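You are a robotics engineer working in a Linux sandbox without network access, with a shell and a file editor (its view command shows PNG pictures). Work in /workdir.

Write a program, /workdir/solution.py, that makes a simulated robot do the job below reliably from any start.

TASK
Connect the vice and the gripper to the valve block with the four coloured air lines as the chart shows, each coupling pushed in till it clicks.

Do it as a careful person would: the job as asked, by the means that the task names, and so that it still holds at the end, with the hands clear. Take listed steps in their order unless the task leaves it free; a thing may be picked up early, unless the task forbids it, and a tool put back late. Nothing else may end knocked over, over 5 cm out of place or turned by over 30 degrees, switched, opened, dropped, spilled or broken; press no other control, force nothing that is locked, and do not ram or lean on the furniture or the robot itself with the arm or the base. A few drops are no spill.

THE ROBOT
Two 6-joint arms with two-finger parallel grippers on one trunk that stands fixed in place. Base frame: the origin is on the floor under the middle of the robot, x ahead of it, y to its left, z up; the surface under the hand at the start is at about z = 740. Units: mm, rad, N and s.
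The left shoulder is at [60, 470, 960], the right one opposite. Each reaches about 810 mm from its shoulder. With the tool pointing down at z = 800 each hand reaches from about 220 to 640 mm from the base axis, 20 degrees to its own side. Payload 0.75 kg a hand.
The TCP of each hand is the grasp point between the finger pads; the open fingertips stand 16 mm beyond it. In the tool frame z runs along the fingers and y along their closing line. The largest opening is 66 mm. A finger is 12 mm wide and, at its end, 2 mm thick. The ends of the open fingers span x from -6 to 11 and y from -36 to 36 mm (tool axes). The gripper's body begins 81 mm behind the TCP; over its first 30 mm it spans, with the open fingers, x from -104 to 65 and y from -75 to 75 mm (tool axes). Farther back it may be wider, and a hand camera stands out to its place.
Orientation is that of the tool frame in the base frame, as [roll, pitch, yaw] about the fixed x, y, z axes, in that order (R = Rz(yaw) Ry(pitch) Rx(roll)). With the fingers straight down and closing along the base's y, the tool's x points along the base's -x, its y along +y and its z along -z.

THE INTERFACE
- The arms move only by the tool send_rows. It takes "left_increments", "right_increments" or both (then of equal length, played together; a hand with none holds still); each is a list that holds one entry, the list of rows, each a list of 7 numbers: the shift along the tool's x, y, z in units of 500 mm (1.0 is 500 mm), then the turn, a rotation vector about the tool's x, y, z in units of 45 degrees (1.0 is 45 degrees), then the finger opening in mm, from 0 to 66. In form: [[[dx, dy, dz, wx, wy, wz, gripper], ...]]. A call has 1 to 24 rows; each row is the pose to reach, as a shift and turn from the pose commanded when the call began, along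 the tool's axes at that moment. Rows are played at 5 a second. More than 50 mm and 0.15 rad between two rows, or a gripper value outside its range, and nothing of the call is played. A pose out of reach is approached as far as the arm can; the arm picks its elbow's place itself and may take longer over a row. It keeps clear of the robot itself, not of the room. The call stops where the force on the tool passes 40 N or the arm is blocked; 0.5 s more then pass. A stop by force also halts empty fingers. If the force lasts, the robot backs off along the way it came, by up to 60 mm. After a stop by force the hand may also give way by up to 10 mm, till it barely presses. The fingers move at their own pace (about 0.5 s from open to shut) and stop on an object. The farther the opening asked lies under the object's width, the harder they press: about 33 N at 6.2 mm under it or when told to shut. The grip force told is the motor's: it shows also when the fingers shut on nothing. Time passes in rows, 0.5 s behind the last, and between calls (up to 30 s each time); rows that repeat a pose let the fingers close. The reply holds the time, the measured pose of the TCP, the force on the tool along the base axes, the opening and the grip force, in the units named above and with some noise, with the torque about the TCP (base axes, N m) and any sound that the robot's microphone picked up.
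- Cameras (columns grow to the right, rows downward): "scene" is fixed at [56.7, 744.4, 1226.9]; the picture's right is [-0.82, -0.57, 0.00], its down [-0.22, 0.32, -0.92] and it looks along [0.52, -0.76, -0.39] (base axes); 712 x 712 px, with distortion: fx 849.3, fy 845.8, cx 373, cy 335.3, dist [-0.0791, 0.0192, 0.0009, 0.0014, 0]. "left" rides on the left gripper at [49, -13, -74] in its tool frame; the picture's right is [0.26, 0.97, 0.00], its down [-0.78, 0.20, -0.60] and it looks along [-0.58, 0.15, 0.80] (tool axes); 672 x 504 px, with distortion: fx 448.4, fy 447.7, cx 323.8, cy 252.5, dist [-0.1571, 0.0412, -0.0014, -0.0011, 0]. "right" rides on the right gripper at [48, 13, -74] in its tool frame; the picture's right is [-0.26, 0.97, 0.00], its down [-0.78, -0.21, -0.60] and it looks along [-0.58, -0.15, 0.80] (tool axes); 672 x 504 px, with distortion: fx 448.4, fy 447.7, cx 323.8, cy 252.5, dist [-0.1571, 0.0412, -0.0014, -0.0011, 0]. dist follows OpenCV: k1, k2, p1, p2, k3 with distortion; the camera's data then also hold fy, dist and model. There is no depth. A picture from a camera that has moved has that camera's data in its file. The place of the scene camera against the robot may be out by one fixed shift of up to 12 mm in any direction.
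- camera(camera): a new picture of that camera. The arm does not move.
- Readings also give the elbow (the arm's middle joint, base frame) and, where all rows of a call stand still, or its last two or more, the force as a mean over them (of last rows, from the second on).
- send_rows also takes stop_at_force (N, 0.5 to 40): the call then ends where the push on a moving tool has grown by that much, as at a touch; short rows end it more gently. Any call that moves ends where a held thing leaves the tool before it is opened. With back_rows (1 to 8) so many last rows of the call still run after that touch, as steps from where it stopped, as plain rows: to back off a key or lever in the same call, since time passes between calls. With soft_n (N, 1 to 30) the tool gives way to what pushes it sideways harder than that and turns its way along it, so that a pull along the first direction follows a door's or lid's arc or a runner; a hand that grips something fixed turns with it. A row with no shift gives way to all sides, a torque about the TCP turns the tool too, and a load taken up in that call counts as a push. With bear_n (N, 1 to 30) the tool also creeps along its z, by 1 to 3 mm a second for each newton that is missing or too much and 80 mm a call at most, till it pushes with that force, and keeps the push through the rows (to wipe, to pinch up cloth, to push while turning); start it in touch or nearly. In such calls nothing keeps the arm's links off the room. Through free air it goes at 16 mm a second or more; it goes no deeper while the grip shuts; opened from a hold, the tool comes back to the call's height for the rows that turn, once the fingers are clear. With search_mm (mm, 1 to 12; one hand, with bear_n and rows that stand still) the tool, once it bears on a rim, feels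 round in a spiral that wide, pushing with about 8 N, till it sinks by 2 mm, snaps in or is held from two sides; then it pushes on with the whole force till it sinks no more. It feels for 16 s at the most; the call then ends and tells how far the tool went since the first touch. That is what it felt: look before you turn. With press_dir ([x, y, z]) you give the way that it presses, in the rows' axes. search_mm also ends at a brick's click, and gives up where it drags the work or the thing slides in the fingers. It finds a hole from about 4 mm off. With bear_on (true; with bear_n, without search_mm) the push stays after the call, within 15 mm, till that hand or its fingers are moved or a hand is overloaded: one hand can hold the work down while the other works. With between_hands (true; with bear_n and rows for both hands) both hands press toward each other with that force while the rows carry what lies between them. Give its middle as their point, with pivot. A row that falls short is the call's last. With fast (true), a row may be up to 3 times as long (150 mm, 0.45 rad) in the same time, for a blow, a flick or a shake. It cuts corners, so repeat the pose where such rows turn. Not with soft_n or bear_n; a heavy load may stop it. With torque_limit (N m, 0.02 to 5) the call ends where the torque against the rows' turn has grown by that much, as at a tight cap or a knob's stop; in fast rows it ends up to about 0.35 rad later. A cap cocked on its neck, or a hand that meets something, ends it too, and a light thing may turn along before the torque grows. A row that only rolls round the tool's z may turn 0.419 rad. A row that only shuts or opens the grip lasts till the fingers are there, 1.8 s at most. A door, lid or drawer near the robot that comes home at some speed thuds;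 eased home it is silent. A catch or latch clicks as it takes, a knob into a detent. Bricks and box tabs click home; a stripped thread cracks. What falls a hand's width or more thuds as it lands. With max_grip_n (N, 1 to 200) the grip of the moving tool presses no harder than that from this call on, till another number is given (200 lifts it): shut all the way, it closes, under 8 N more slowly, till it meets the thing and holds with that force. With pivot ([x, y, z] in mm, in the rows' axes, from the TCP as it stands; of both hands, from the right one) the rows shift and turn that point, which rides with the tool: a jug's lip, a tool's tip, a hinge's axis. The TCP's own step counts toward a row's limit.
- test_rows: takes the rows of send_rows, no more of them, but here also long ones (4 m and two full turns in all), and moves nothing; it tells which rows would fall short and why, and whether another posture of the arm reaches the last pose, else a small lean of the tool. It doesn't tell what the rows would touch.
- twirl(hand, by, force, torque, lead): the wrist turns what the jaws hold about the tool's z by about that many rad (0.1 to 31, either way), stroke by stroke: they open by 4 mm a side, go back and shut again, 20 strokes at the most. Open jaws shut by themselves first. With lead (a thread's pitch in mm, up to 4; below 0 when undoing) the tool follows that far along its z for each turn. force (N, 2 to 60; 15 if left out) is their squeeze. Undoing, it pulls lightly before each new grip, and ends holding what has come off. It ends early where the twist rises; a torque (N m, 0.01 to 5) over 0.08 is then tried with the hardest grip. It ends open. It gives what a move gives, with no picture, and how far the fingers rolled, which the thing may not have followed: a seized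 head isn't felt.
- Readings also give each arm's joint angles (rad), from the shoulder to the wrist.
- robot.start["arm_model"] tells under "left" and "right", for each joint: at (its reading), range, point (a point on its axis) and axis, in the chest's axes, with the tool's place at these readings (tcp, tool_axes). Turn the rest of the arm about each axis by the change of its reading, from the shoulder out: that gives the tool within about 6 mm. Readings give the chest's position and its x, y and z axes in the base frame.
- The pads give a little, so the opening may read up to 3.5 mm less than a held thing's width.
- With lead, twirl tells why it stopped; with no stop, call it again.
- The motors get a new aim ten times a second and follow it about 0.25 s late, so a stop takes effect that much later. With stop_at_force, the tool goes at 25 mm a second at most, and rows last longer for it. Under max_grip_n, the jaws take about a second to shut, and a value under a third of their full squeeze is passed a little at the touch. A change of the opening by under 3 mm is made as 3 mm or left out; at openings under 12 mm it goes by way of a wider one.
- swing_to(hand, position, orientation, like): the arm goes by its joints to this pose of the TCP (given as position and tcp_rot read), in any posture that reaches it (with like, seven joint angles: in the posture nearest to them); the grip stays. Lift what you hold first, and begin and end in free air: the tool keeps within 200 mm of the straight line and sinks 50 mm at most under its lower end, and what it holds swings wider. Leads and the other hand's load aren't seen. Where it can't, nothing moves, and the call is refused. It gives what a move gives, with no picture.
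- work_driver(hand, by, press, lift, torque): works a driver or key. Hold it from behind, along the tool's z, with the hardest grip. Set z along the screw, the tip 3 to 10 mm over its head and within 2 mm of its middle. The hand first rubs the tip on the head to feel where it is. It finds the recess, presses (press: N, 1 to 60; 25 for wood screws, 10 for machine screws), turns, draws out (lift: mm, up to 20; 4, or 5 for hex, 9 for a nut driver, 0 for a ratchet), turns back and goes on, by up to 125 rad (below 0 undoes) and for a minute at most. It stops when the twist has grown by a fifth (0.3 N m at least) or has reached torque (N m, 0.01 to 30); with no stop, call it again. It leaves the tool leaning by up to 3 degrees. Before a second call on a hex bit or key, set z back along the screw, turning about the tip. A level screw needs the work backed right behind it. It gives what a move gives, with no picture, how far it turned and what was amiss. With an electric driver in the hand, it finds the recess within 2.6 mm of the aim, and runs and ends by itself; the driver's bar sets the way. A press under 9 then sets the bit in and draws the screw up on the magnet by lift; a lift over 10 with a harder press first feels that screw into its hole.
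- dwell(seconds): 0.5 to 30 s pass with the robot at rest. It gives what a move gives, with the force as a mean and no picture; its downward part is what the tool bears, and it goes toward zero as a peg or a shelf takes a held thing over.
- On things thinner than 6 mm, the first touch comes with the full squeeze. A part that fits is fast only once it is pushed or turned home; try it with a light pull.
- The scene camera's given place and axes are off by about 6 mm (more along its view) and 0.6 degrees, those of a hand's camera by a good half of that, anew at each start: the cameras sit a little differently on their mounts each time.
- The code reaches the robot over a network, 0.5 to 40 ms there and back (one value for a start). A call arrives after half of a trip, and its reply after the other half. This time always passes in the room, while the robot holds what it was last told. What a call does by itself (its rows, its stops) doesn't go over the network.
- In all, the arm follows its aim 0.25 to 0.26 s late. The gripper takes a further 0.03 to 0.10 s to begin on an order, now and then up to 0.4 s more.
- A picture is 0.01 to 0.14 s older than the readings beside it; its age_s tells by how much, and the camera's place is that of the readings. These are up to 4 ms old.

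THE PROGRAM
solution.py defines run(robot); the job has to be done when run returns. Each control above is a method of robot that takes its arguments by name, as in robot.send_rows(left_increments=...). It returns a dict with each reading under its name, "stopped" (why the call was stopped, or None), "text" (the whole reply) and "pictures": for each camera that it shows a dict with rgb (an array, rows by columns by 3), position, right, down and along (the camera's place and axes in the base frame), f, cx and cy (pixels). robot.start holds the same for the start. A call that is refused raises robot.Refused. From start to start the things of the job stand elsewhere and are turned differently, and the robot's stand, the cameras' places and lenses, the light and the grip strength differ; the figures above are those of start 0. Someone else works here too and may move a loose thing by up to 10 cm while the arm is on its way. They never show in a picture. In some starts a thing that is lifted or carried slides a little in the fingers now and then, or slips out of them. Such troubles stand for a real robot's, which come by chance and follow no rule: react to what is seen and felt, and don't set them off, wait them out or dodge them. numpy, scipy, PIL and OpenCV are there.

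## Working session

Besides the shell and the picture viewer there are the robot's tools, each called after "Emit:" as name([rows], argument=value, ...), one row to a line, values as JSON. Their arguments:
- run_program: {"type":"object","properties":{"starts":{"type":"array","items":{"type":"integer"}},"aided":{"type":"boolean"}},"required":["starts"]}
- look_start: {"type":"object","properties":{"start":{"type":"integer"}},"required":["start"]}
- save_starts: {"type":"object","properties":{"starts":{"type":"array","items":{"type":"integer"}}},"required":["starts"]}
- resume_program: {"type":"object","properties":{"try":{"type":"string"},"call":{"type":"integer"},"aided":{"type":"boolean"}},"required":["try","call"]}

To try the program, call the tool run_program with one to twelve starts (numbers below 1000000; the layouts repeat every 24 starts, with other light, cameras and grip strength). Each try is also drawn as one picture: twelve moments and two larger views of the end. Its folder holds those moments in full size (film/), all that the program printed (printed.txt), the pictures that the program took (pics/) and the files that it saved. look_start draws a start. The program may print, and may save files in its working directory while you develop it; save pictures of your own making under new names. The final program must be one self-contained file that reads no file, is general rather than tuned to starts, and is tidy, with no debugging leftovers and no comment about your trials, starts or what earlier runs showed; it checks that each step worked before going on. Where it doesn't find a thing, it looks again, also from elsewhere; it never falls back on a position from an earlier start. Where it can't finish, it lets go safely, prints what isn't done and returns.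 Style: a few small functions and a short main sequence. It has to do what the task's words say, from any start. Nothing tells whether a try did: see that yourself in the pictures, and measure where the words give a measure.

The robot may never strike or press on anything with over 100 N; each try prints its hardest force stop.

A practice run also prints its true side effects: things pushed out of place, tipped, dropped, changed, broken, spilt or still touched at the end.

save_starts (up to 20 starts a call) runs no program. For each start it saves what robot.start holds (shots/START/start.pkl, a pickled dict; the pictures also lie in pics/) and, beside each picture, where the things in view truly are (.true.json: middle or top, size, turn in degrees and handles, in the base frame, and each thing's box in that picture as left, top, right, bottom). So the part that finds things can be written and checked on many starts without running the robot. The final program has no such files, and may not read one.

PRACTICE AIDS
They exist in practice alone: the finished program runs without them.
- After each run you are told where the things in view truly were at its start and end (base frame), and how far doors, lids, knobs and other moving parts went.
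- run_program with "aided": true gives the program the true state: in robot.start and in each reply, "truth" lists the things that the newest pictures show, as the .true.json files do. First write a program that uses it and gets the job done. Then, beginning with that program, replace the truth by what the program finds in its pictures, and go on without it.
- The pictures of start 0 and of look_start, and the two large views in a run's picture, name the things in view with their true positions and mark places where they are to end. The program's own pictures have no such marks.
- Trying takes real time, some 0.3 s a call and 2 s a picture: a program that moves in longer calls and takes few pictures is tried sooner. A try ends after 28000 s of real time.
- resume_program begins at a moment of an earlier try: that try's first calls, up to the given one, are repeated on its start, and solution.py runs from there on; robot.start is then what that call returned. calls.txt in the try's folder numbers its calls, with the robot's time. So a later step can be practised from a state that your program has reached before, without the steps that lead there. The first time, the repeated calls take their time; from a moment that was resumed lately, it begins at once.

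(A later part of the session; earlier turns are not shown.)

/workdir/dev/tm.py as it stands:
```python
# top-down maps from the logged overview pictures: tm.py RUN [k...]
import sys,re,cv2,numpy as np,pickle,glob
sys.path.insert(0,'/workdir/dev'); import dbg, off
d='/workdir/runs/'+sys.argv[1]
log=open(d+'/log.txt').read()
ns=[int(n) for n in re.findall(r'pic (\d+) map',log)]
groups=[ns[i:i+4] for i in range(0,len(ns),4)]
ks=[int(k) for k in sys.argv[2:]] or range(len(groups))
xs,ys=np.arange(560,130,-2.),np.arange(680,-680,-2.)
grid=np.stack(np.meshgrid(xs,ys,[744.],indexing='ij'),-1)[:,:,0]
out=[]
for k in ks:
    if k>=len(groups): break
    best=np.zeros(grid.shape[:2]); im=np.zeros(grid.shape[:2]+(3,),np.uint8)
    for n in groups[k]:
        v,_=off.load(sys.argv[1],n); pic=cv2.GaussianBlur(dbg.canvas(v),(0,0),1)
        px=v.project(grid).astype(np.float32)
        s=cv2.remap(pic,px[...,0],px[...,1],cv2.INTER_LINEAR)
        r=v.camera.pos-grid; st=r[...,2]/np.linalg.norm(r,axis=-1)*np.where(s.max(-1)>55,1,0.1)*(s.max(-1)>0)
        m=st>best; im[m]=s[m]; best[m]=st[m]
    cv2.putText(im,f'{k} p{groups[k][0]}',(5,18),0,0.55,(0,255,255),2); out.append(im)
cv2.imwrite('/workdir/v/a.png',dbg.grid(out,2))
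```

```bash
cd /workdir; mkdir -p dev/bak47; cp dev/p*.py dev/bak47/; python3 dev/an.py '047_*' | cut -c1-330 | grep -v '^@[0-9]* p[0-9]*$'; grep -c UNFLIP runs/047_*/log.txt; grep -h -o 'heard: [a-z ]*' runs/047_*/log.txt | sort | uniq -c
```

```text
===== 047_start146
@37 p15 ygrb as-r H(0.0,r) w5 as-bx H(0.06,l) w5 as-g H(0.03,l) w5 as-bx H(0.11,l) w5 as-gx H(0.18,l) w5 as-bx H(0.33,l) w5 as-gx H(0.36,l) w5
@229 p47 r yellow 267,-103,100>vO/None c0.0 w15 put0.72
@248 p50 r yellow 390,-18,-10>C/12 c0.0 w15 f. *. OK
@282 p57 l yellow 406,145,30>vO/0 c0.0 w15 f... *. OK
@330 p68 l green 270,370,-90>gO/None c1.0! w15 put1.65
@350 p70 l green 270,263,122>A/0 c1.14! w15 put0.38
@375 p73 l green 360,158,96>A/0 c0.0 w14 f. *. OK
@412 p80 l green 218,33,-106>gO/None c1.22 w14 put0.41
@432 p83 r green 366,-138,-20>gO/0 c0.0 w14 f. *. OK
@477 p94 r red 415,-243,100>B/None c0.0 w15 put0.56
@495 p97 r red 426,-181,-10>gC/0 c0.0 w15 f. *. OK
@525 p103 l red 393,-3,50>B/0 c1.0! w15 put0.41
@545 p105 l red 381,141,68>B/0 c0.0 w15 f. *. OK
@586 p115 l blue 392,341,-92>D/-6 c1.38! w5 put0.63
@606 p117 l blue 392,124,-20>D/-6 c0.0 w15 f [B]... *. OK
@638 p123 l blue 440,277,42>vC/0 c1.21! w4 put0.32
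@656 p125 l blue 371,352,68>vC/0 c0.0 w15 f. *. OK
@686 p131 kO w14.... kC w14.... kA w14.... kB w14.... kC w15.... kD w14.... kO w14.... kC w15....
===== 047_start157
@37 p15 ygrb as-rx H(0.0,r) w5 as-b H(0.12,l) w5 as-g H(0.47,l) w5
@131 p31 l yellow 316,88,80>vO/0 c0.0 w15 f... *. OK
@165 p37 l yellow 398,108,-28>C/0 c0.0 w15 f *. OK
@205 p47 l green 236,332,-92>gO/None c1.1 w13 put0.8
@222 p50 l green 261,217,64>A/0 c1.1! w7 put0.26
@245 p53 l green 333,132,18>A/0 c0.0 w15 f *. OK
@278 p60 r green 334,-110,-48>gO/0 c0.0 w15 f. *. OK
@322 p71 r red 351,-333,90>B/None c0.0 w15 put0.69
@341 p74 r red 396,-277,-30>gC/0 c0.0 w15 f. *. OK
@371 p80 l red 339,0,26>B/0 c0.0 w13 f *. OK
@411 p90 l blue 358,349,-100>D/0 c0.0 w15 f *. OK
@440 p96 l blue 409,263,38>vC/0 c1.2! w4 put0.33
@466 p101 l blue 335,200,30>vC/0 c0.0 w15 f. *. OK
@497 p107 kO w15.... kC w15.... kA w15.... kB w14.... kC w15.... kD w15.... kO w15.... kC w15....
===== 047_start159
@40 p16 ygbr as-bx H(0.0,l) w5 as-r H(0.0,r) w5 as-g H(0.0,l) w5 in-y H(-3.42,r) w5 as-bx H(0.02,l) w5 as-gx H(0.16,l) w5 as-bx H(0.0,l) w0 as-gx H(0.23,l) w5 as-bx H(0.49,l) w0 as-gx H(0.38,l) w5
@310 p60 r yellow 299,-88,92>vO/None c0.0 w15 put0.63
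@334 p64 l yellow 429,85,10>vO/0 c0.0 w15 f. *. OK
@368 p71 l yellow 439,-13,-50>C/-24 c0.0 w15 f. *. OK
@409 p81 l green 399,307,-80>gO/None c0.0 w15 put0.83
@427 p84 l green 434,202,34>A/0 c3.21 B H(0.47,l) w5
@470 p93 l green 361,177,70>A/0 c0.25 w15 f. *. OK
@503 p100 r green 514,-68,-10>gO/0 c0.0 w15 f. *. OK
@544 p110 l blue 375,401,-132>vC/0 c0.0 w15 f. *. OK
@582 p119 l blue 508,351,12>D/None c0.0 w13 put0.78
@602 p122 r blue 413,-72,-72>D/0 c0.0 w15 f... *. OK
@649 p133 r red 426,-297,100>B/None c0.0 w15 put0.87 FAIL
@671 p137 r red 426,-154,-14>gC/0 c1.85! w5 put0.18
@691 p139 r red 433,-223,0>gC/0 c0.0 w15 f *. OK
@722 p145 l red 395,-13,54>B/-12 c1.2! w4 put0.54
@743 p147 l red 404,113,60>B/-12 c0.0 w15 f. *. OK
@773 p153 kO w15.... kC w15.... kA w15.... kB w15.... kC w14.... kD w15.... kO w15.... kC w15....
===== 047_start180
@40 p16 ygrb as-r H(0.0,r) w5 as-b H(0.0,l) w5 as-g H(0.25,l) w5 as-y H(0.3,r) w5
@155 p36 r yellow 262,-302,110>vO/None c0.33 w15 put0.99
@173 p39 l yellow 280,-39,-48>C/0 c0.0 w15 f. *. OK
@207 p46 l yellow 348,135,72>vO/0 c0.0 w15 f.... *. OK
@252 p56 l green 276,337,-98>gO/None c0.0 w15 put0.8
@271 p59 l green 329,133,40>A/0 c0.15 w15 f. *. OK
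@306 p66 r green 332,-113,-54>gO/0 c0.0 w15 f. *. OK
@351 p77 r red 376,-239,82>B/None c1.36! w4 put0.55
@368 p79 r red 382,-166,-18>gC/0 c0.14 w15 f. *. OK
@398 p85 l red 341,28,38>B/0 c0.0 w15 f. *. OK
@440 p95 l blue 361,339,-94>D/0 c0.0 w15 f *. OK
@477 p104 l blue 398,267,30>vC/0 c4.52! B H(0.43,l) w0
@514 p113 l blue 394,266,42>vC/0 c2.24! w5 put0.32
@543 p118 l blue 307,329,62>vC/0 c0.0 w15 f... *. OK
@577 p124 kO w15.... kC w15.... kA w15.... kB w14.... kC w15.... kD w15.... kO w15.... kC w13....
===== 047_start182
@37 p15 gybr as-b H(0.01,l) w5 as-r H(0.2,r) w5 as-y H(0.29,r) w5 as-yx H(0.48,r) w5 as-rx H(0.05,r) w5 as-yx H(0.41,r) w5
@205 p43 l green 220,5,-110>gO/None c1.21 [ach, approached as far as the arm can: row 10 (row 10: the arm would meet the robot's body; short by 4.0 mm and 0.0 rad)] w14 put0.48
@222 p46 r green 356,-132,-10>A/0 c0.0 w16 f. *. OK
@256 p53 r green 352,-179,-50>gO/0 c0.0 w15 f... *. OK
@300 p63 r yellow 274,-358,90>vO/None c0.16 w15 put0.91
@320 p66 r yellow 344,-241,-40>C/0 c0.0 w15 f *. OK
@354 p73 l yellow 327,126,50>vO/0 c0.0 w15 f. *. OK
@398 p84 l blue 334,246,-100>D/None c0.0 w15 put0.63
@416 p87 l blue 417,216,12>vC/0 c1.01 w14 f *. OK
@447 p93 r blue 348,21,-32>D/0 c0.0 w15 f *. OK
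@487 p103 r red 350,-437,80>B/0 c0.0 w14 f *. OK
@515 p109 r red 403,-336,-46>gC/0 c0.0 w15 f..... R9... *. OK
@557 p115 kO w15.... kC w14.... kA w15.... kB w14.... kC w15.... kD w14.... kO w15.... kC w15....
===== 047_start204
@37 p15 ygrb as-r H(0.0,r) w5 as-b H(0.0,l) w5 as-g H(0.28,l) w5 as-y H(0.2,r) w5
@150 p35 r yellow 247,-248,110>vO/None c0.27 w15 put0.92
@169 p38 l yellow 294,-19,-50>C/0 c0.2 w15 f... *. OK
@205 p45 l yellow 343,134,70>vO/0 c0.0 w15 f f.... *. OK
@261 p58 l green 240,341,-92>gO/None c1.21! w7 put1.39
@280 p60 l green 222,172,148>A/0 c1.18 w14 f. *. OK
@315 p67 r green 358,12,-34>gO/0 c0.0 w13 f. *. OK
@356 p77 r red 324,-249,100>B/None c0.0 w15 put0.64
@375 p80 r red 392,-212,-8>gC/0 c0.0 w15 f.. *. OK
@407 p86 l red 335,-28,50>B/0 c0.53 w15 f *. OK
@447 p96 l blue 380,340,-92>D/0 c0.0 w15 f *. OK
@475 p102 l blue 376,241,48>vC/0 c1.1 w13 f. *. OK
@519 p113 kO w15.... kC w13.... kA w13.... kB w15.... kC w13.... kD w15.... kO w13.... kC w15....
===== 047_start206
@37 p15 gybr as-b H(0.04,l) w5 as-r H(0.15,r) w5 as-y H(0.27,r) w5
@121 p31 l green 220,9,-110>gO/None c1.3 [h, approached as far as the arm can: row 12 (row 12: the arm would meet the robot's body; short by 6.0 mm and 0.017 rad)] w14 put0.48
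@141 p34 r green 356,-128,-10>A/0 c0.0 w15 f. *. OK
@176 p41 r green 354,-172,-50>gO/0 c0.0 w15 f. *. OK
@217 p51 r yellow 248,-381,92>vO/None c0.74 w14 put0.95
@235 p54 r yellow 232,-169,-70>C/0 c1.21! w7 put0.31
@259 p57 r yellow 345,-100,-10>C/0 c0.0 w15 f. *. OK
@294 p64 l yellow 331,169,50>vO/0 c0.0 w15 f... *. OK
@341 p75 l blue 326,255,-100>D/None c0.0 w15 [slip] fast
@356 p78 l blue 323,260,-102>D/None c0.22 w15 put0.65
@376 p81 l blue 407,215,8>vC/0 c0.77 w14 f *. OK
@407 p87 r blue 350,21,-32>D/0 c0.0 w15 f. *. OK
@448 p97 r red 352,-342,90>B/0 c0.0 w15 [slip] fast
@463 p100 r red 349,-344,90>B/0 c0.08 w15 f *. OK
@491 p106 r red 413,-256,-32>gC/0 c4.65! B H(inf,N) H(3.49,r) w5
@524 p112 r red 308,-237,-48>gC/0 c0.0 w15 f. *. OK
@555 p118 kO w15.... kC w14.... kA w15.... kB w14.... kC w15.... kD w14.... kO w15.... kC w14....
===== 047_start228
@37 p15 ygrb as-r H(0.0,r) w5 as-b H(0.0,l) w5 as-g H(0.34,l) w5 as-y H(0.32,r) w5
@153 p35 r yellow 249,-254,120>vO/None c1.1! w7 put0.92
@172 p37 l yellow 290,-20,-40>C/0 c0.0 w15 f *. OK
@204 p44 l yellow 340,139,74>vO/0 c0.0 w15 f...... R5 R9 *. OK
@259 p54 l green 242,338,-90>gO/None c1.16 w15 put0.81
@278 p57 l green 312,141,42>A/0 c0.76 w14 f *. OK
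@311 p64 r green 333,-110,-54>gO/0 c0.0 w15 f. *. OK
@355 p75 r red 313,-252,100>B/None c0.0 w15 put0.57
@373 p78 r red 395,-211,-20>gC/0 c0.0 w15 f. *. OK
@403 p84 l red 345,6,26>B/0 c0.0 w15 f *. OK
@443 p94 l blue 356,347,-96>D/0 c0.0 w15 f *. OK
@471 p100 l blue 392,270,42>vC/0 c3.42! B H(1.24,l) w5 [slip] fast
@510 p109 l blue 418,290,38>vC/0 c2.81! w5 put0.32
@532 p111 B H(3.29,l) w4
@579 p123 l blue 401,283,60>vC/0 c0!
@593 p128 l blue 400,284,60>vC/0 c0!
@608 p133 B H(2.93,l) w4
@636 p137 l blue 370,214,-36>vC/0 c0.0 w15 f. *. OK
@669 p144 kO w15.... kC w15.... kA w13.... kB w15.... kC w15.... kD w15.... kO w15.... kC w15....
runs/047_start146/log.txt:0
runs/047_start157/log.txt:0
runs/047_start159/log.txt:0
runs/047_start180/log.txt:0
runs/047_start182/log.txt:0
runs/047_start204/log.txt:0
runs/047_start206/log.txt:0
runs/047_start228/log.txt:0
     64 heard: snap
```

Emit:
run_program(starts=[240,241,243,244,245,246,247,248,249,250,251,256])

```text
start 240: the program ran to its end; ended at 1702 s after 1042 calls; force stops 0; side effects: none; picture: runs/048_start240/film.png
truly, at the start (base frame, mm): blue air line middle [469.0, 234.0, 744.0]; blue coupling middle [417.0, 99.0, 747.0], turned 53.0 degrees; blue coupling middle [465.0, 90.0, 747.0], turned 92.0 degrees; yellow air line middle [363.0, -189.0, 744.0]; yellow coupling middle [312.0, -61.0, 747.0], turned 19.0 degrees; yellow coupling middle [356.0, -39.0, 747.0], turned 98.0 degrees; red air line middle [424.0, -206.0, 746.0]; red coupling middle [467.0, -72.0, 747.0], turned 161.0 degrees; red coupling middle [489.0, -79.0, 747.0], turned 154.0 degrees; green air line middle [409.0, 306.0, 744.0]; green coupling middle [325.0, 190.0, 747.0], turned 82.0 degrees; green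 coupling middle [368.0, 169.0, 747.0], turned 51.0 degrees
truly, at the end (base frame, mm): blue air line middle [334.0, -8.0, 701.0]; blue coupling middle [278.0, 11.0, 490.0], turned -107.0 degrees; blue coupling middle [533.0, -60.0, 782.0], turned -90.0 degrees; yellow air line middle [405.0, 102.0, 761.0]; yellow coupling middle [533.0, 224.0, 782.0], turned -25.0 degrees; yellow coupling middle [533.0, -20.0, 782.0], turned -89.0 degrees; red air line middle [406.0, -91.0, 767.0]; red coupling middle [533.0, 20.0, 782.0], turned -90.0 degrees; red coupling middle [533.0, -224.0, 782.0], turned 89.0 degrees; green air line middle [406.0, -71.0, 763.0]; green coupling middle [533.0, -176.0, 782.0], turned -90.0 degrees; green coupling middle [533.0, 60.0, 782.0], turned 132.0 degrees
Not connected: vice CLOSE

start 241: the program ran to its end; ended at 1741 s after 1021 calls; force stops 1, the hardest at 40 N; side effects: none; picture: runs/048_start241/film.png
truly, at the start (base frame, mm): blue air line middle [466.0, 274.0, 744.0]; blue coupling middle [399.0, 146.0, 747.0], turned 46.0 degrees; blue coupling middle [445.0, 131.0, 747.0], turned 85.0 degrees; yellow air line middle [291.0, -244.0, 744.0]; yellow coupling middle [306.0, -101.0, 747.0], turned -10.0 degrees; yellow coupling middle [352.0, -114.0, 747.0], turned 11.0 degrees; red air line middle [499.0, -247.0, 744.0]; red coupling middle [449.0, -113.0, 747.0], turned 107.0 degrees; red coupling middle [496.0, -104.0, 747.0], turned 105.0 degrees; green air line middle [271.0, 114.0, 742.0]; green coupling middle [327.0, -19.0, 747.0], turned -136.0 degrees; green coupling middle [367.0, 7.0, 747.0], turned -155.0 degrees
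truly, at the end (base frame, mm): blue air line middle [416.0, 63.0, 770.0]; blue coupling middle [533.0, -59.0, 781.0], turned 86.0 degrees; blue coupling middle [533.0, 176.0, 782.0], turned -87.0 degrees; yellow air line middle [410.0, 78.0, 764.0]; yellow coupling middle [533.0, 224.0, 782.0], turned -75.0 degrees; yellow coupling middle [533.0, -20.0, 782.0], turned 89.0 degrees; red air line middle [404.0, -101.0, 767.0]; red coupling middle [533.0, 20.0, 782.0], turned -89.0 degrees; red coupling middle [533.0, -224.0, 782.0], turned 88.0 degrees; green air line middle [403.0, -58.0, 763.0]; green coupling middle [533.0, -176.0, 782.0], turned -90.0 degrees; green coupling middle [533.0, 60.0, 782.0], turned 110.0 degrees
All eight couplings clicked home.

start 243: the program ran to its end; ended at 1089 s after 663 calls; force stops 0; side effects: none; picture: runs/048_start243/film.png
truly, at the start (base frame, mm): blue air line middle [456.0, 235.0, 744.0]; blue coupling middle [421.0, 96.0, 747.0], turned 21.0 degrees; blue coupling middle [469.0, 92.0, 747.0], turned 101.0 degrees; yellow air line middle [339.0, -287.0, 744.0]; yellow coupling middle [327.0, -143.0, 747.0], turned 35.0 degrees; yellow coupling middle [375.0, -147.0, 747.0], turned 108.0 degrees; red air line middle [512.0, -230.0, 744.0]; red coupling middle [448.0, -107.0, 747.0], turned 121.0 degrees; red coupling middle [491.0, -84.0, 747.0], turned 111.0 degrees; green air line middle [399.0, 127.0, 744.0]; green coupling middle [383.0, 4.0, 747.0], turned 18.0 degrees; green coupling middle [427.0, -15.0, 747.0], turned 85.0 degrees
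truly, at the end (base frame, mm): blue air line middle [403.0, 54.0, 764.0]; blue coupling middle [533.0, -60.0, 782.0], turned -87.0 degrees; blue coupling middle [533.0, 176.0, 782.0], turned 91.0 degrees; yellow air line middle [404.0, 102.0, 764.0]; yellow coupling middle [533.0, 224.0, 782.0], turned -88.0 degrees; yellow coupling middle [533.0, -20.0, 782.0], turned 89.0 degrees; red air line middle [406.0, -97.0, 769.0]; red coupling middle [533.0, 20.0, 782.0], turned -90.0 degrees; red coupling middle [533.0, -224.0, 782.0], turned -90.0 degrees; green air line middle [413.0, -75.0, 763.0]; green coupling middle [533.0, -176.0, 782.0], turned -91.0 degrees; green coupling middle [533.0, 60.0, 781.0], turned 93.0 degrees
All eight couplings clicked home.

start 244: the program ran to its end; ended at 1004 s after 626 calls; force stops 0; side effects: none; picture: runs/048_start244/film.png
truly, at the start (base frame, mm): blue air line middle [477.0, 336.0, 744.0]; blue coupling middle [415.0, 219.0, 747.0], turned 14.0 degrees; blue coupling middle [454.0, 190.0, 747.0], turned 100.0 degrees; yellow air line middle [327.0, -105.0, 744.0]; yellow coupling middle [266.0, 25.0, 747.0], turned 55.0 degrees; yellow coupling middle [312.0, 38.0, 747.0], turned 129.0 degrees; red air line middle [436.0, -113.0, 744.0]; red coupling middle [421.0, 30.0, 747.0], turned 92.0 degrees; red coupling middle [469.0, 27.0, 747.0], turned 90.0 degrees; green air line middle [248.0, 361.0, 744.0]; green coupling middle [284.0, 221.0, 747.0], turned 178.0 degrees; green coupling middle [328.0, 241.0, 747.0], turned 175.0 degrees
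truly, at the end (base frame, mm): blue air line middle [356.0, 144.0, 764.0]; blue coupling middle [483.0, 40.0, 782.0], turned 91.0 degrees; blue coupling middle [483.0, 276.0, 782.0], turned -122.0 degrees; yellow air line middle [371.0, 204.0, 766.0]; yellow coupling middle [483.0, 80.0, 782.0], turned 88.0 degrees; yellow coupling middle [483.0, 324.0, 782.0], turned 88.0 degrees; red air line middle [355.0, -1.0, 763.0]; red coupling middle [483.0, 120.0, 782.0], turned -89.0 degrees; red coupling middle [483.0, -124.0, 782.0], turned 89.0 degrees; green air line middle [354.0, 41.0, 764.0]; green coupling middle [483.0, -76.0, 782.0], turned -96.0 degrees; green coupling middle [483.0, 160.0, 782.0], turned 91.0 degrees
All eight couplings clicked home.

start 245: the program ran to its end; ended at 1203 s after 728 calls; force stops 0; side effects: none; picture: runs/048_start245/film.png
truly, at the start (base frame, mm): blue air line middle [523.0, 277.0, 744.0]; blue coupling middle [424.0, 173.0, 747.0], turned 46.0 degrees; blue coupling middle [463.0, 145.0, 747.0], turned 45.0 degrees; yellow air line middle [422.0, -314.0, 744.0]; yellow coupling middle [384.0, -175.0, 747.0], turned 42.0 degrees; yellow coupling middle [431.0, -170.0, 747.0], turned 118.0 degrees; red air line middle [407.0, -174.0, 746.0]; red coupling middle [397.0, -33.0, 747.0], turned 38.0 degrees; red coupling middle [445.0, -36.0, 747.0], turned 99.0 degrees; green air line middle [305.0, 253.0, 744.0]; green coupling middle [306.0, 110.0, 747.0], turned 125.0 degrees; green coupling middle [353.0, 118.0, 747.0], turned 88.0 degrees
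truly, at the end (base frame, mm): blue air line middle [403.0, 56.0, 764.0]; blue coupling middle [533.0, -60.0, 782.0], turned -85.0 degrees; blue coupling middle [533.0, 176.0, 782.0], turned 94.0 degrees; yellow air line middle [404.0, 102.0, 763.0]; yellow coupling middle [533.0, 224.0, 782.0], turned 90.0 degrees; yellow coupling middle [533.0, -20.0, 782.0], turned -88.0 degrees; red air line middle [404.0, -99.0, 766.0]; red coupling middle [533.0, 20.0, 782.0], turned 89.0 degrees; red coupling middle [533.0, -224.0, 782.0], turned 89.0 degrees; green air line middle [404.0, -58.0, 763.0]; green coupling middle [533.0, -176.0, 782.0], turned -90.0 degrees; green coupling middle [533.0, 60.0, 782.0], turned 90.0 degrees
All eight couplings clicked home.

start 246: the program ran to its end; ended at 1482 s after 881 calls; force stops 1, the hardest at 40 N; side effects: none; picture: runs/048_start246/film.png
truly, at the start (base frame, mm): blue air line middle [375.0, 177.0, 744.0]; blue coupling middle [416.0, 38.0, 747.0], turned 75.0 degrees; blue coupling middle [458.0, 59.0, 747.0], turned 128.0 degrees; yellow air line middle [332.0, -287.0, 744.0]; yellow coupling middle [299.0, -146.0, 747.0], turned 43.0 degrees; yellow coupling middle [347.0, -143.0, 747.0], turned 117.0 degrees; red air line middle [484.0, -207.0, 744.0]; red coupling middle [412.0, -83.0, 747.0], turned 117.0 degrees; red coupling middle [456.0, -66.0, 747.0], turned 114.0 degrees; green air line middle [278.0, 226.0, 743.0]; green coupling middle [326.0, 91.0, 747.0], turned -144.0 degrees; green coupling middle [361.0, 110.0, 747.0], turned -159.0 degrees
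truly, at the end (base frame, mm): blue air line middle [403.0, 56.0, 764.0]; blue coupling middle [533.0, -60.0, 782.0], turned -89.0 degrees; blue coupling middle [533.0, 176.0, 782.0], turned 90.0 degrees; yellow air line middle [404.0, 102.0, 764.0]; yellow coupling middle [533.0, 224.0, 782.0], turned -84.0 degrees; yellow coupling middle [533.0, -20.0, 782.0], turned 89.0 degrees; red air line middle [406.0, -97.0, 767.0]; red coupling middle [533.0, 20.0, 782.0], turned -90.0 degrees; red coupling middle [533.0, -224.0, 782.0], turned 90.0 degrees; green air line middle [405.0, -72.0, 763.0]; green coupling middle [533.0, -176.0, 782.0], turned -89.0 degrees; green coupling middle [533.0, 60.0, 782.0], turned 97.0 degrees
All eight couplings clicked home.

start 247: the program ran to its end; ended at 1010 s after 620 calls; force stops 0; side effects: none; picture: runs/048_start247/film.png
truly, at the start (base frame, mm): blue air line middle [418.0, 336.0, 744.0]; blue coupling middle [362.0, 203.0, 747.0], turned 50.0 degrees; blue coupling middle [408.0, 192.0, 747.0], turned 89.0 degrees; yellow air line middle [379.0, -13.0, 744.0]; yellow coupling middle [405.0, 108.0, 747.0], turned 143.0 degrees; yellow coupling middle [453.0, 112.0, 747.0], turned 50.0 degrees; red air line middle [472.0, -154.0, 744.0]; red coupling middle [411.0, -29.0, 747.0], turned 139.0 degrees; red coupling middle [454.0, -8.0, 747.0], turned 98.0 degrees; green air line middle [347.0, 376.0, 744.0]; green coupling middle [266.0, 258.0, 747.0], turned 83.0 degrees; green coupling middle [309.0, 238.0, 747.0], turned 52.0 degrees
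truly, at the end (base frame, mm): blue air line middle [353.0, 156.0, 764.0]; blue coupling middle [483.0, 40.0, 782.0], turned 90.0 degrees; blue coupling middle [483.0, 276.0, 782.0], turned 90.0 degrees; yellow air line middle [361.0, 219.0, 760.0]; yellow coupling middle [483.0, 324.0, 782.0], turned -84.0 degrees; yellow coupling middle [483.0, 80.0, 782.0], turned -90.0 degrees; red air line middle [357.0, 5.0, 763.0]; red coupling middle [483.0, 120.0, 782.0], turned -89.0 degrees; red coupling middle [483.0, -124.0, 782.0], turned 89.0 degrees; green air line middle [354.0, 42.0, 764.0]; green coupling middle [483.0, -76.0, 782.0], turned -93.0 degrees; green coupling middle [483.0, 160.0, 782.0], turned 92.0 degrees
All eight couplings clicked home.

start 248: the program ran to its end; ended at 1139 s after 695 calls; force stops 0; side effects: none; picture: runs/048_start248/film.png
truly, at the start (base frame, mm): blue air line middle [431.0, 375.0, 744.0]; blue coupling middle [422.0, 231.0, 747.0], turned 71.0 degrees; blue coupling middle [470.0, 236.0, 747.0], turned 109.0 degrees; yellow air line middle [353.0, -106.0, 747.0]; yellow coupling middle [298.0, 27.0, 748.0], turned -95.0 degrees; yellow coupling middle [349.0, 38.0, 748.0], turned -98.0 degrees; red air line middle [337.0, -66.0, 745.0]; red coupling middle [409.0, 59.0, 747.0], turned 24.0 degrees; red coupling middle [449.0, 25.0, 748.0], turned -129.0 degrees; green air line middle [374.0, 308.0, 744.0]; green coupling middle [333.0, 183.0, 747.0], turned 26.0 degrees; green coupling middle [376.0, 162.0, 747.0], turned 83.0 degrees
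truly, at the end (base frame, mm): blue air line middle [403.0, 155.0, 768.0]; blue coupling middle [533.0, 40.0, 782.0], turned 90.0 degrees; blue coupling middle [533.0, 276.0, 782.0], turned 89.0 degrees; yellow air line middle [404.0, 202.0, 764.0]; yellow coupling middle [533.0, 80.0, 782.0], turned 95.0 degrees; yellow coupling middle [533.0, 324.0, 782.0], turned 91.0 degrees; red air line middle [425.0, -3.0, 767.0]; red coupling middle [533.0, -124.0, 782.0], turned 90.0 degrees; red coupling middle [533.0, 120.0, 782.0], turned -88.0 degrees; green air line middle [406.0, 32.0, 763.0]; green coupling middle [533.0, -76.0, 782.0], turned -86.0 degrees
All eight couplings clicked home.

start 249: the program ran to its end; ended at 1356 s after 814 calls; force stops 0; side effects: none; picture: runs/048_start249/film.png
truly, at the start (base frame, mm): blue air line middle [457.0, 256.0, 744.0]; blue coupling middle [418.0, 118.0, 747.0], turned 58.0 degrees; blue coupling middle [465.0, 113.0, 747.0], turned 97.0 degrees; yellow air line middle [315.0, -254.0, 744.0]; yellow coupling middle [274.0, -116.0, 747.0], turned 47.0 degrees; yellow coupling middle [321.0, -110.0, 747.0], turned 121.0 degrees; red air line middle [387.0, -132.0, 744.0]; red coupling middle [377.0, 11.0, 747.0], turned 90.0 degrees; red coupling middle [425.0, 6.0, 747.0], turned 88.0 degrees; green air line middle [323.0, 288.0, 744.0]; green coupling middle [257.0, 160.0, 747.0], turned 90.0 degrees; green coupling middle [303.0, 146.0, 747.0], turned 59.0 degrees
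truly, at the end (base frame, mm): blue air line middle [353.0, 55.0, 763.0]; blue coupling middle [483.0, -60.0, 781.0], turned 93.0 degrees; blue coupling middle [483.0, 176.0, 782.0], turned 91.0 degrees; yellow air line middle [354.0, 104.0, 764.0]; yellow coupling middle [483.0, 224.0, 782.0], turned -88.0 degrees; yellow coupling middle [483.0, -20.0, 782.0], turned 89.0 degrees; red air line middle [355.0, -100.0, 765.0]; red coupling middle [483.0, 20.0, 782.0], turned 89.0 degrees; red coupling middle [483.0, -224.0, 782.0], turned 88.0 degrees; green air line middle [354.0, -57.0, 762.0]; green coupling middle [483.0, -176.0, 782.0], turned -93.0 degrees; green coupling middle [483.0, 60.0, 782.0], turned -91.0 degrees
All eight couplings clicked home.

start 250: the program ran to its end; ended at 1049 s after 648 calls; force stops 0; side effects: none; picture: runs/048_start250/film.png
truly, at the start (base frame, mm): blue air line middle [440.0, 350.0, 744.0]; blue coupling middle [393.0, 213.0, 747.0], turned 55.0 degrees; blue coupling middle [441.0, 206.0, 747.0], turned 94.0 degrees; yellow air line middle [375.0, -40.0, 747.0]; yellow coupling middle [395.0, 105.0, 747.0], turned -10.0 degrees; yellow coupling middle [445.0, 85.0, 748.0], turned -104.0 degrees; red air line middle [455.0, -151.0, 744.0]; red coupling middle [396.0, -15.0, 747.0], turned 96.0 degrees; red coupling middle [472.0, -7.0, 747.0], turned 138.0 degrees; green air line middle [249.0, 399.0, 744.0]; green coupling middle [268.0, 257.0, 747.0], turned 158.0 degrees; green coupling middle [314.0, 271.0, 747.0], turned 139.0 degrees
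truly, at the end (base frame, mm): blue air line middle [353.0, 155.0, 765.0]; blue coupling middle [483.0, 40.0, 782.0], turned 94.0 degrees; blue coupling middle [483.0, 276.0, 782.0], turned 90.0 degrees; yellow air line middle [354.0, 202.0, 762.0]; yellow coupling middle [483.0, 324.0, 782.0], turned -87.0 degrees; yellow coupling middle [483.0, 80.0, 782.0], turned -69.0 degrees; red air line middle [355.0, -1.0, 763.0]; red coupling middle [483.0, 120.0, 782.0], turned -88.0 degrees; red coupling middle [483.0, -124.0, 782.0], turned 92.0 degrees; green air line middle [353.0, 42.0, 765.0]; green coupling middle [483.0, -76.0, 782.0], turned -81.0 degrees; green coupling middle [483.0, 160.0, 782.0], turned 97.0 degrees
All eight couplings clicked home.

start 251: the program ran to its end; ended at 1180 s after 716 calls; force stops 0; side effects: none; picture: runs/048_start251/film.png
truly, at the start (base frame, mm): blue air line middle [517.0, 280.0, 746.0]; blue coupling middle [434.0, 168.0, 747.0], turned 92.0 degrees; blue coupling middle [474.0, 141.0, 747.0], turned 23.0 degrees; yellow air line middle [413.0, -304.0, 745.0]; yellow coupling middle [383.0, -163.0, 748.0], turned -86.0 degrees; yellow coupling middle [432.0, -160.0, 747.0], turned 150.0 degrees; red air line middle [380.0, -168.0, 744.0]; red coupling middle [429.0, -33.0, 747.0], turned 64.0 degrees; red coupling middle [471.0, -57.0, 747.0], turned 83.0 degrees; green air line middle [377.0, 187.0, 744.0]; green coupling middle [337.0, 49.0, 747.0], turned 99.0 degrees; green coupling middle [385.0, 44.0, 747.0], turned 73.0 degrees
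truly, at the end (base frame, mm): blue air line middle [402.0, 50.0, 764.0]; blue coupling middle [533.0, -60.0, 782.0], turned -91.0 degrees; blue coupling middle [533.0, 176.0, 782.0], turned -104.0 degrees; yellow air line middle [404.0, 103.0, 765.0]; yellow coupling middle [533.0, 224.0, 782.0], turned -87.0 degrees; yellow coupling middle [533.0, -20.0, 782.0], turned 89.0 degrees; red air line middle [405.0, -100.0, 765.0]; red coupling middle [533.0, 20.0, 782.0], turned 90.0 degrees; red coupling middle [533.0, -224.0, 782.0], turned 90.0 degrees; green air line middle [404.0, -56.0, 763.0]; green coupling middle [533.0, -176.0, 782.0], turned -92.0 degrees; green coupling middle [533.0, 60.0, 782.0], turned 91.0 degrees
All eight couplings clicked home.

start 256: the program ran to its end; ended at 1487 s after 881 calls; force stops 0; side effects: none; picture: runs/048_start256/film.png
truly, at the start (base frame, mm): blue air line middle [475.0, 301.0, 744.0]; blue coupling middle [455.0, 158.0, 747.0], turned 66.0 degrees; blue coupling middle [503.0, 159.0, 747.0], turned 105.0 degrees; yellow air line middle [436.0, -106.0, 744.0]; yellow coupling middle [413.0, 37.0, 747.0], turned 36.0 degrees; yellow coupling middle [462.0, 35.0, 747.0], turned 115.0 degrees; red air line middle [424.0, -211.0, 745.0]; red coupling middle [395.0, -71.0, 747.0], turned 5.0 degrees; red coupling middle [426.0, -68.0, 747.0], turned -77.0 degrees; green air line middle [355.0, 248.0, 744.0]; green coupling middle [302.0, 114.0, 747.0], turned 96.0 degrees; green coupling middle [349.0, 104.0, 747.0], turned 65.0 degrees
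truly, at the end (base frame, mm): blue air line middle [403.0, 56.0, 762.0]; blue coupling middle [533.0, -60.0, 782.0], turned 90.0 degrees; blue coupling middle [533.0, 176.0, 782.0], turned -91.0 degrees; yellow air line middle [405.0, 102.0, 761.0]; yellow coupling middle [533.0, 224.0, 782.0], turned -87.0 degrees; yellow coupling middle [533.0, -20.0, 782.0], turned -87.0 degrees; red air line middle [405.0, -102.0, 766.0]; red coupling middle [533.0, 20.0, 782.0], turned -88.0 degrees; red coupling middle [533.0, -224.0, 782.0], turned 90.0 degrees; green air line middle [404.0, -55.0, 762.0]; green coupling middle [533.0, -176.0, 782.0], turned -94.0 degrees; green coupling middle [533.0, 60.0, 782.0], turned 93.0 degrees
All eight couplings clicked home.
```

```bash
cd /workdir; python3 dev/an.py '048_start240' | cut -c1-260 | grep -v '^@[0-9]* p[0-9]*$'; python3 dev/an.py '048_start241' | cut -c1-260 | grep -v '^@[0-9]* p[0-9]*$'; python3 dev/tm.py 048_start240; grep -n 'map$' runs/048_start240/log.txt | wc -l
```

```text
===== 048_start240
@37 p15 ygbr as-b H(0.0,l) w5 as-rx H(1.23,r) w4 as-gx H(0.61,l) w4 [slip] fast as-bx H(0.0,l) w5 as-gx H(0.0,l) w5 as-bx H(0.06,l) w5 as-gx H(0.19,l) w0 as-bx H(0.31,l) w5 [slip] fast
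@247 p51 r yellow 311,-62,100>vO/None c0.0 w15 put0.59
@266 p54 l yellow 432,87,0>vO/0 c0.0 w15 f. *. OK
@301 p61 l yellow 444,18,-48>C/-24 c0.0 w15 f. *. OK
@343 p71 l green 363,296,-78>gO/None c0.0 w15 put0.82
@362 p74 l green 404,219,50>A/0 c0.0 w15 f... *. OK
@399 p81 r green 431,-90,-44>gO/0 c0.0 w15 f. *. OK
@443 p92 l blue 494,503,100>D/None c0.12 w14 put1.02
@473 p98 r blue 403,-65,-42>D/0 c0.0 w14 f. *. OK
@511 p107 B H(inf,N) H(inf,N) H(inf,N) H(inf,N) H(inf,N) H(inf,N) H(inf,N) H(inf,N) H(inf,N) H(inf,N) H(inf,N) H(inf,N)
@552 p123 r red 466,-308,100>B/None c0.0 w15 put0.42 FAIL
@574 p127 l red 408,118,32>B/-12 c0.0 w15 f. *. OK
@613 p136 r red 473,-165,-28>gC/0 c1.22 w14 f... R9... *. OK
@659 p144 kO w15.... kA w15.... kB w14.... kC w14.... kD w14.... kO w15.... kC w14....
@766 p144 B H(inf,N) H(inf,N) H(inf,N) H(inf,N) H(inf,N) H(inf,N) H(inf,N) H(inf,N) H(inf,N) H(inf,N) H(inf,N) H(inf,N)
@798 p156 kO w15.... kA w15.... kB w14.... kC w14.... kD w14.... kO w15.... kC w14....
@903 p156 B H(inf,N) H(inf,N) H(inf,N) H(inf,N) H(inf,N) H(inf,N) H(inf,N) H(inf,N) H(inf,N) H(inf,N) H(inf,N) H(inf,N)
@935 p168 kO w15.... kA w15.... kB w14.... kC w14.... kD w14.... kO w14.... kC w14....
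===== 048_start241
@37 p15 ygbr as-b H(0.01,l) w5 as-r H(0.05,r) w5 in-g H(-2.26,l) w5 in-y H(-3.41,r) w5 as-g H(0.0,l) w5
@177 p39 r yellow 304,-115,90>vO/None c0.0 w15 put0.66
@197 p42 r yellow 435,-43,-10>C/12 c0.0 w15 [slip] FAIL
@219 p46 r yellow 436,-29,-10>C/12 c0.0 w15 f. *. OK
@253 p53 l yellow 447,108,40>vO/0 c0.0 w15 f. *. OK
@299 p64 l green 323,289,-92>gO/None c0.0 w15 put0.82
@318 p67 l green 435,220,42>A/0 c2.06! w0
@336 p70 l green 434,216,44>A/0 c2.34! w6 [slip] fast
@354 p73 as-g H(inf,N) H(0.64,l) w5
@379 p77 l green 346,327,-80>gO/None c0.0 w16 put0.87
@399 p80 l green 400,225,50>A/0 c0.0 w15 f. *. OK
@434 p87 r green 434,-105,-44>gO/0 c0.0 w15 f. *. OK
@478 p98 l blue 420,412,-110>D/None c0.0 w15 put0.8
@507 p104 l blue 467,221,38>vC/0 c3.02! B H(1.99,l) w4
@548 p113 l blue 484,189,-28>vC/0 c0.12 w13 f *. OK
@587 p123 B H(inf,N) H(inf,N) H(inf,N) H(0.15,l) w0
@627 p135 B H(inf,N) H(inf,N) H(inf,N) H(inf,N) H(inf,N) H(inf,N) H(0.43,l) w4
@671 p147 l blue 241,211,-162>D/None c0.22 w14 put0.57
@702 p154 r blue 414,-72,-74>D/0 c0.0 w13 f *. OK
@746 p165 r red 447,-290,90>B/None c0.0 w16 put0.95 FAIL
@769 p169 l red 348,148,52>B/-12 c0.0 w15 f. *. OK
@808 p178 r red 449,-160,-24>gC/0 c2.91! B H(inf,N) H(inf,N) H(inf,N) H(inf,N) H(inf,N) H(inf,N) H(3.87,r) w5 [F] fast
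@844 p185 r red 443,-165,-32>gC/0 c2.43! w13 put0.29
@865 p187 r red 435,-222,-50>gC/0 c0.0 w15 f. *. OK
@897 p193 kO w15.... kC w13.... kA w15.... kB w15.... kC w14.... kD w14.... kO w15.... kC w13....
60
```

View /workdir/v/a.png

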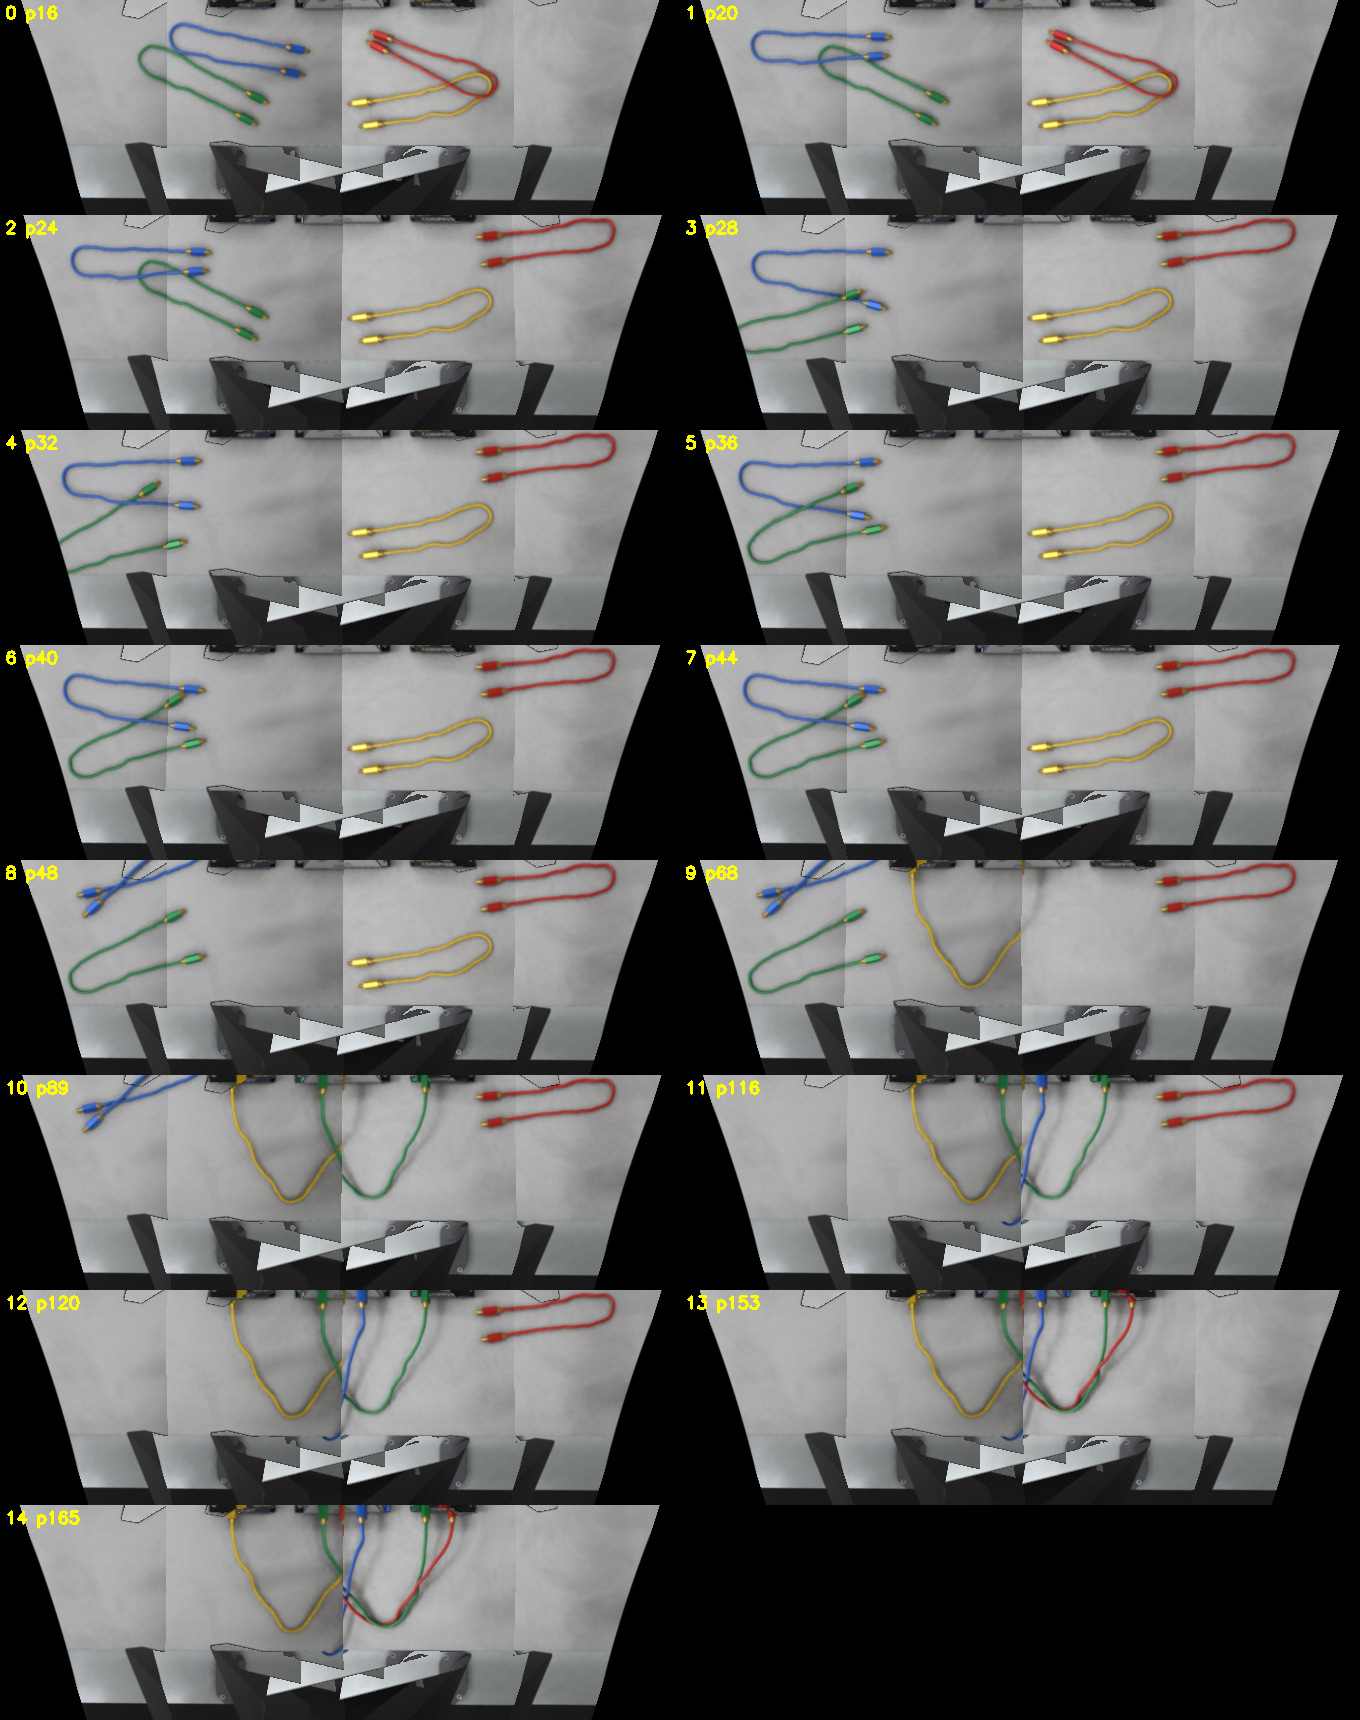

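```bash
cd /workdir; for s in 146 159; do python3 dev/tm.py 047_start$s 0 1 2 3 4 5 6 7; cp v/a.png v/m$s.png; done; python3 -c "
import cv2,numpy as np
ims=[cv2.imread(f'/workdir/v/m{s}.png') for s in (146,159)]
im=np.vstack(ims)
rows=[im[i*215:i*215+175] for i in range(8)]
im=np.vstack(rows); im=np.hstack([im[:,20:420],im[:,700:1100]])
cv2.imwrite('/workdir/v/a.png',np.hstack([im[:700],im[700:]]))"; grep -h ASIDE runs/047_start146/log.txt runs/047_start159/log.txt
```

```text
ASIDE red [] 45.0 290 241.61 False
ASIDE blue ['green'] 78.75 290 253.26 False
ASIDE green [] 180.0 290 237.92 False
ASIDE blue ['green'] 78.75 290 240.04 False
ASIDE green ['blue'] 180.0 290 245.9 False
ASIDE blue ['green'] 78.75 290 242.72 False
ASIDE green ['blue'] 180.0 290 222.87 False
ASIDE blue ['green'] 78.75 290 249.22 False
ASIDE red [] 78.75 290 230.81 False
ASIDE green [] 180.0 290 232.41 False
ASIDE blue ['green'] 78.75 290 245.62 False
ASIDE green ['blue'] 180.0 290 238.81 False
ASIDE blue ['green'] 78.75 290 204.58 False
ASIDE green ['blue'] 180.0 290 239.68 False
ASIDE blue ['green'] 78.75 290 206.57 False
ASIDE green ['blue'] 180.0 290 236.77 False
```

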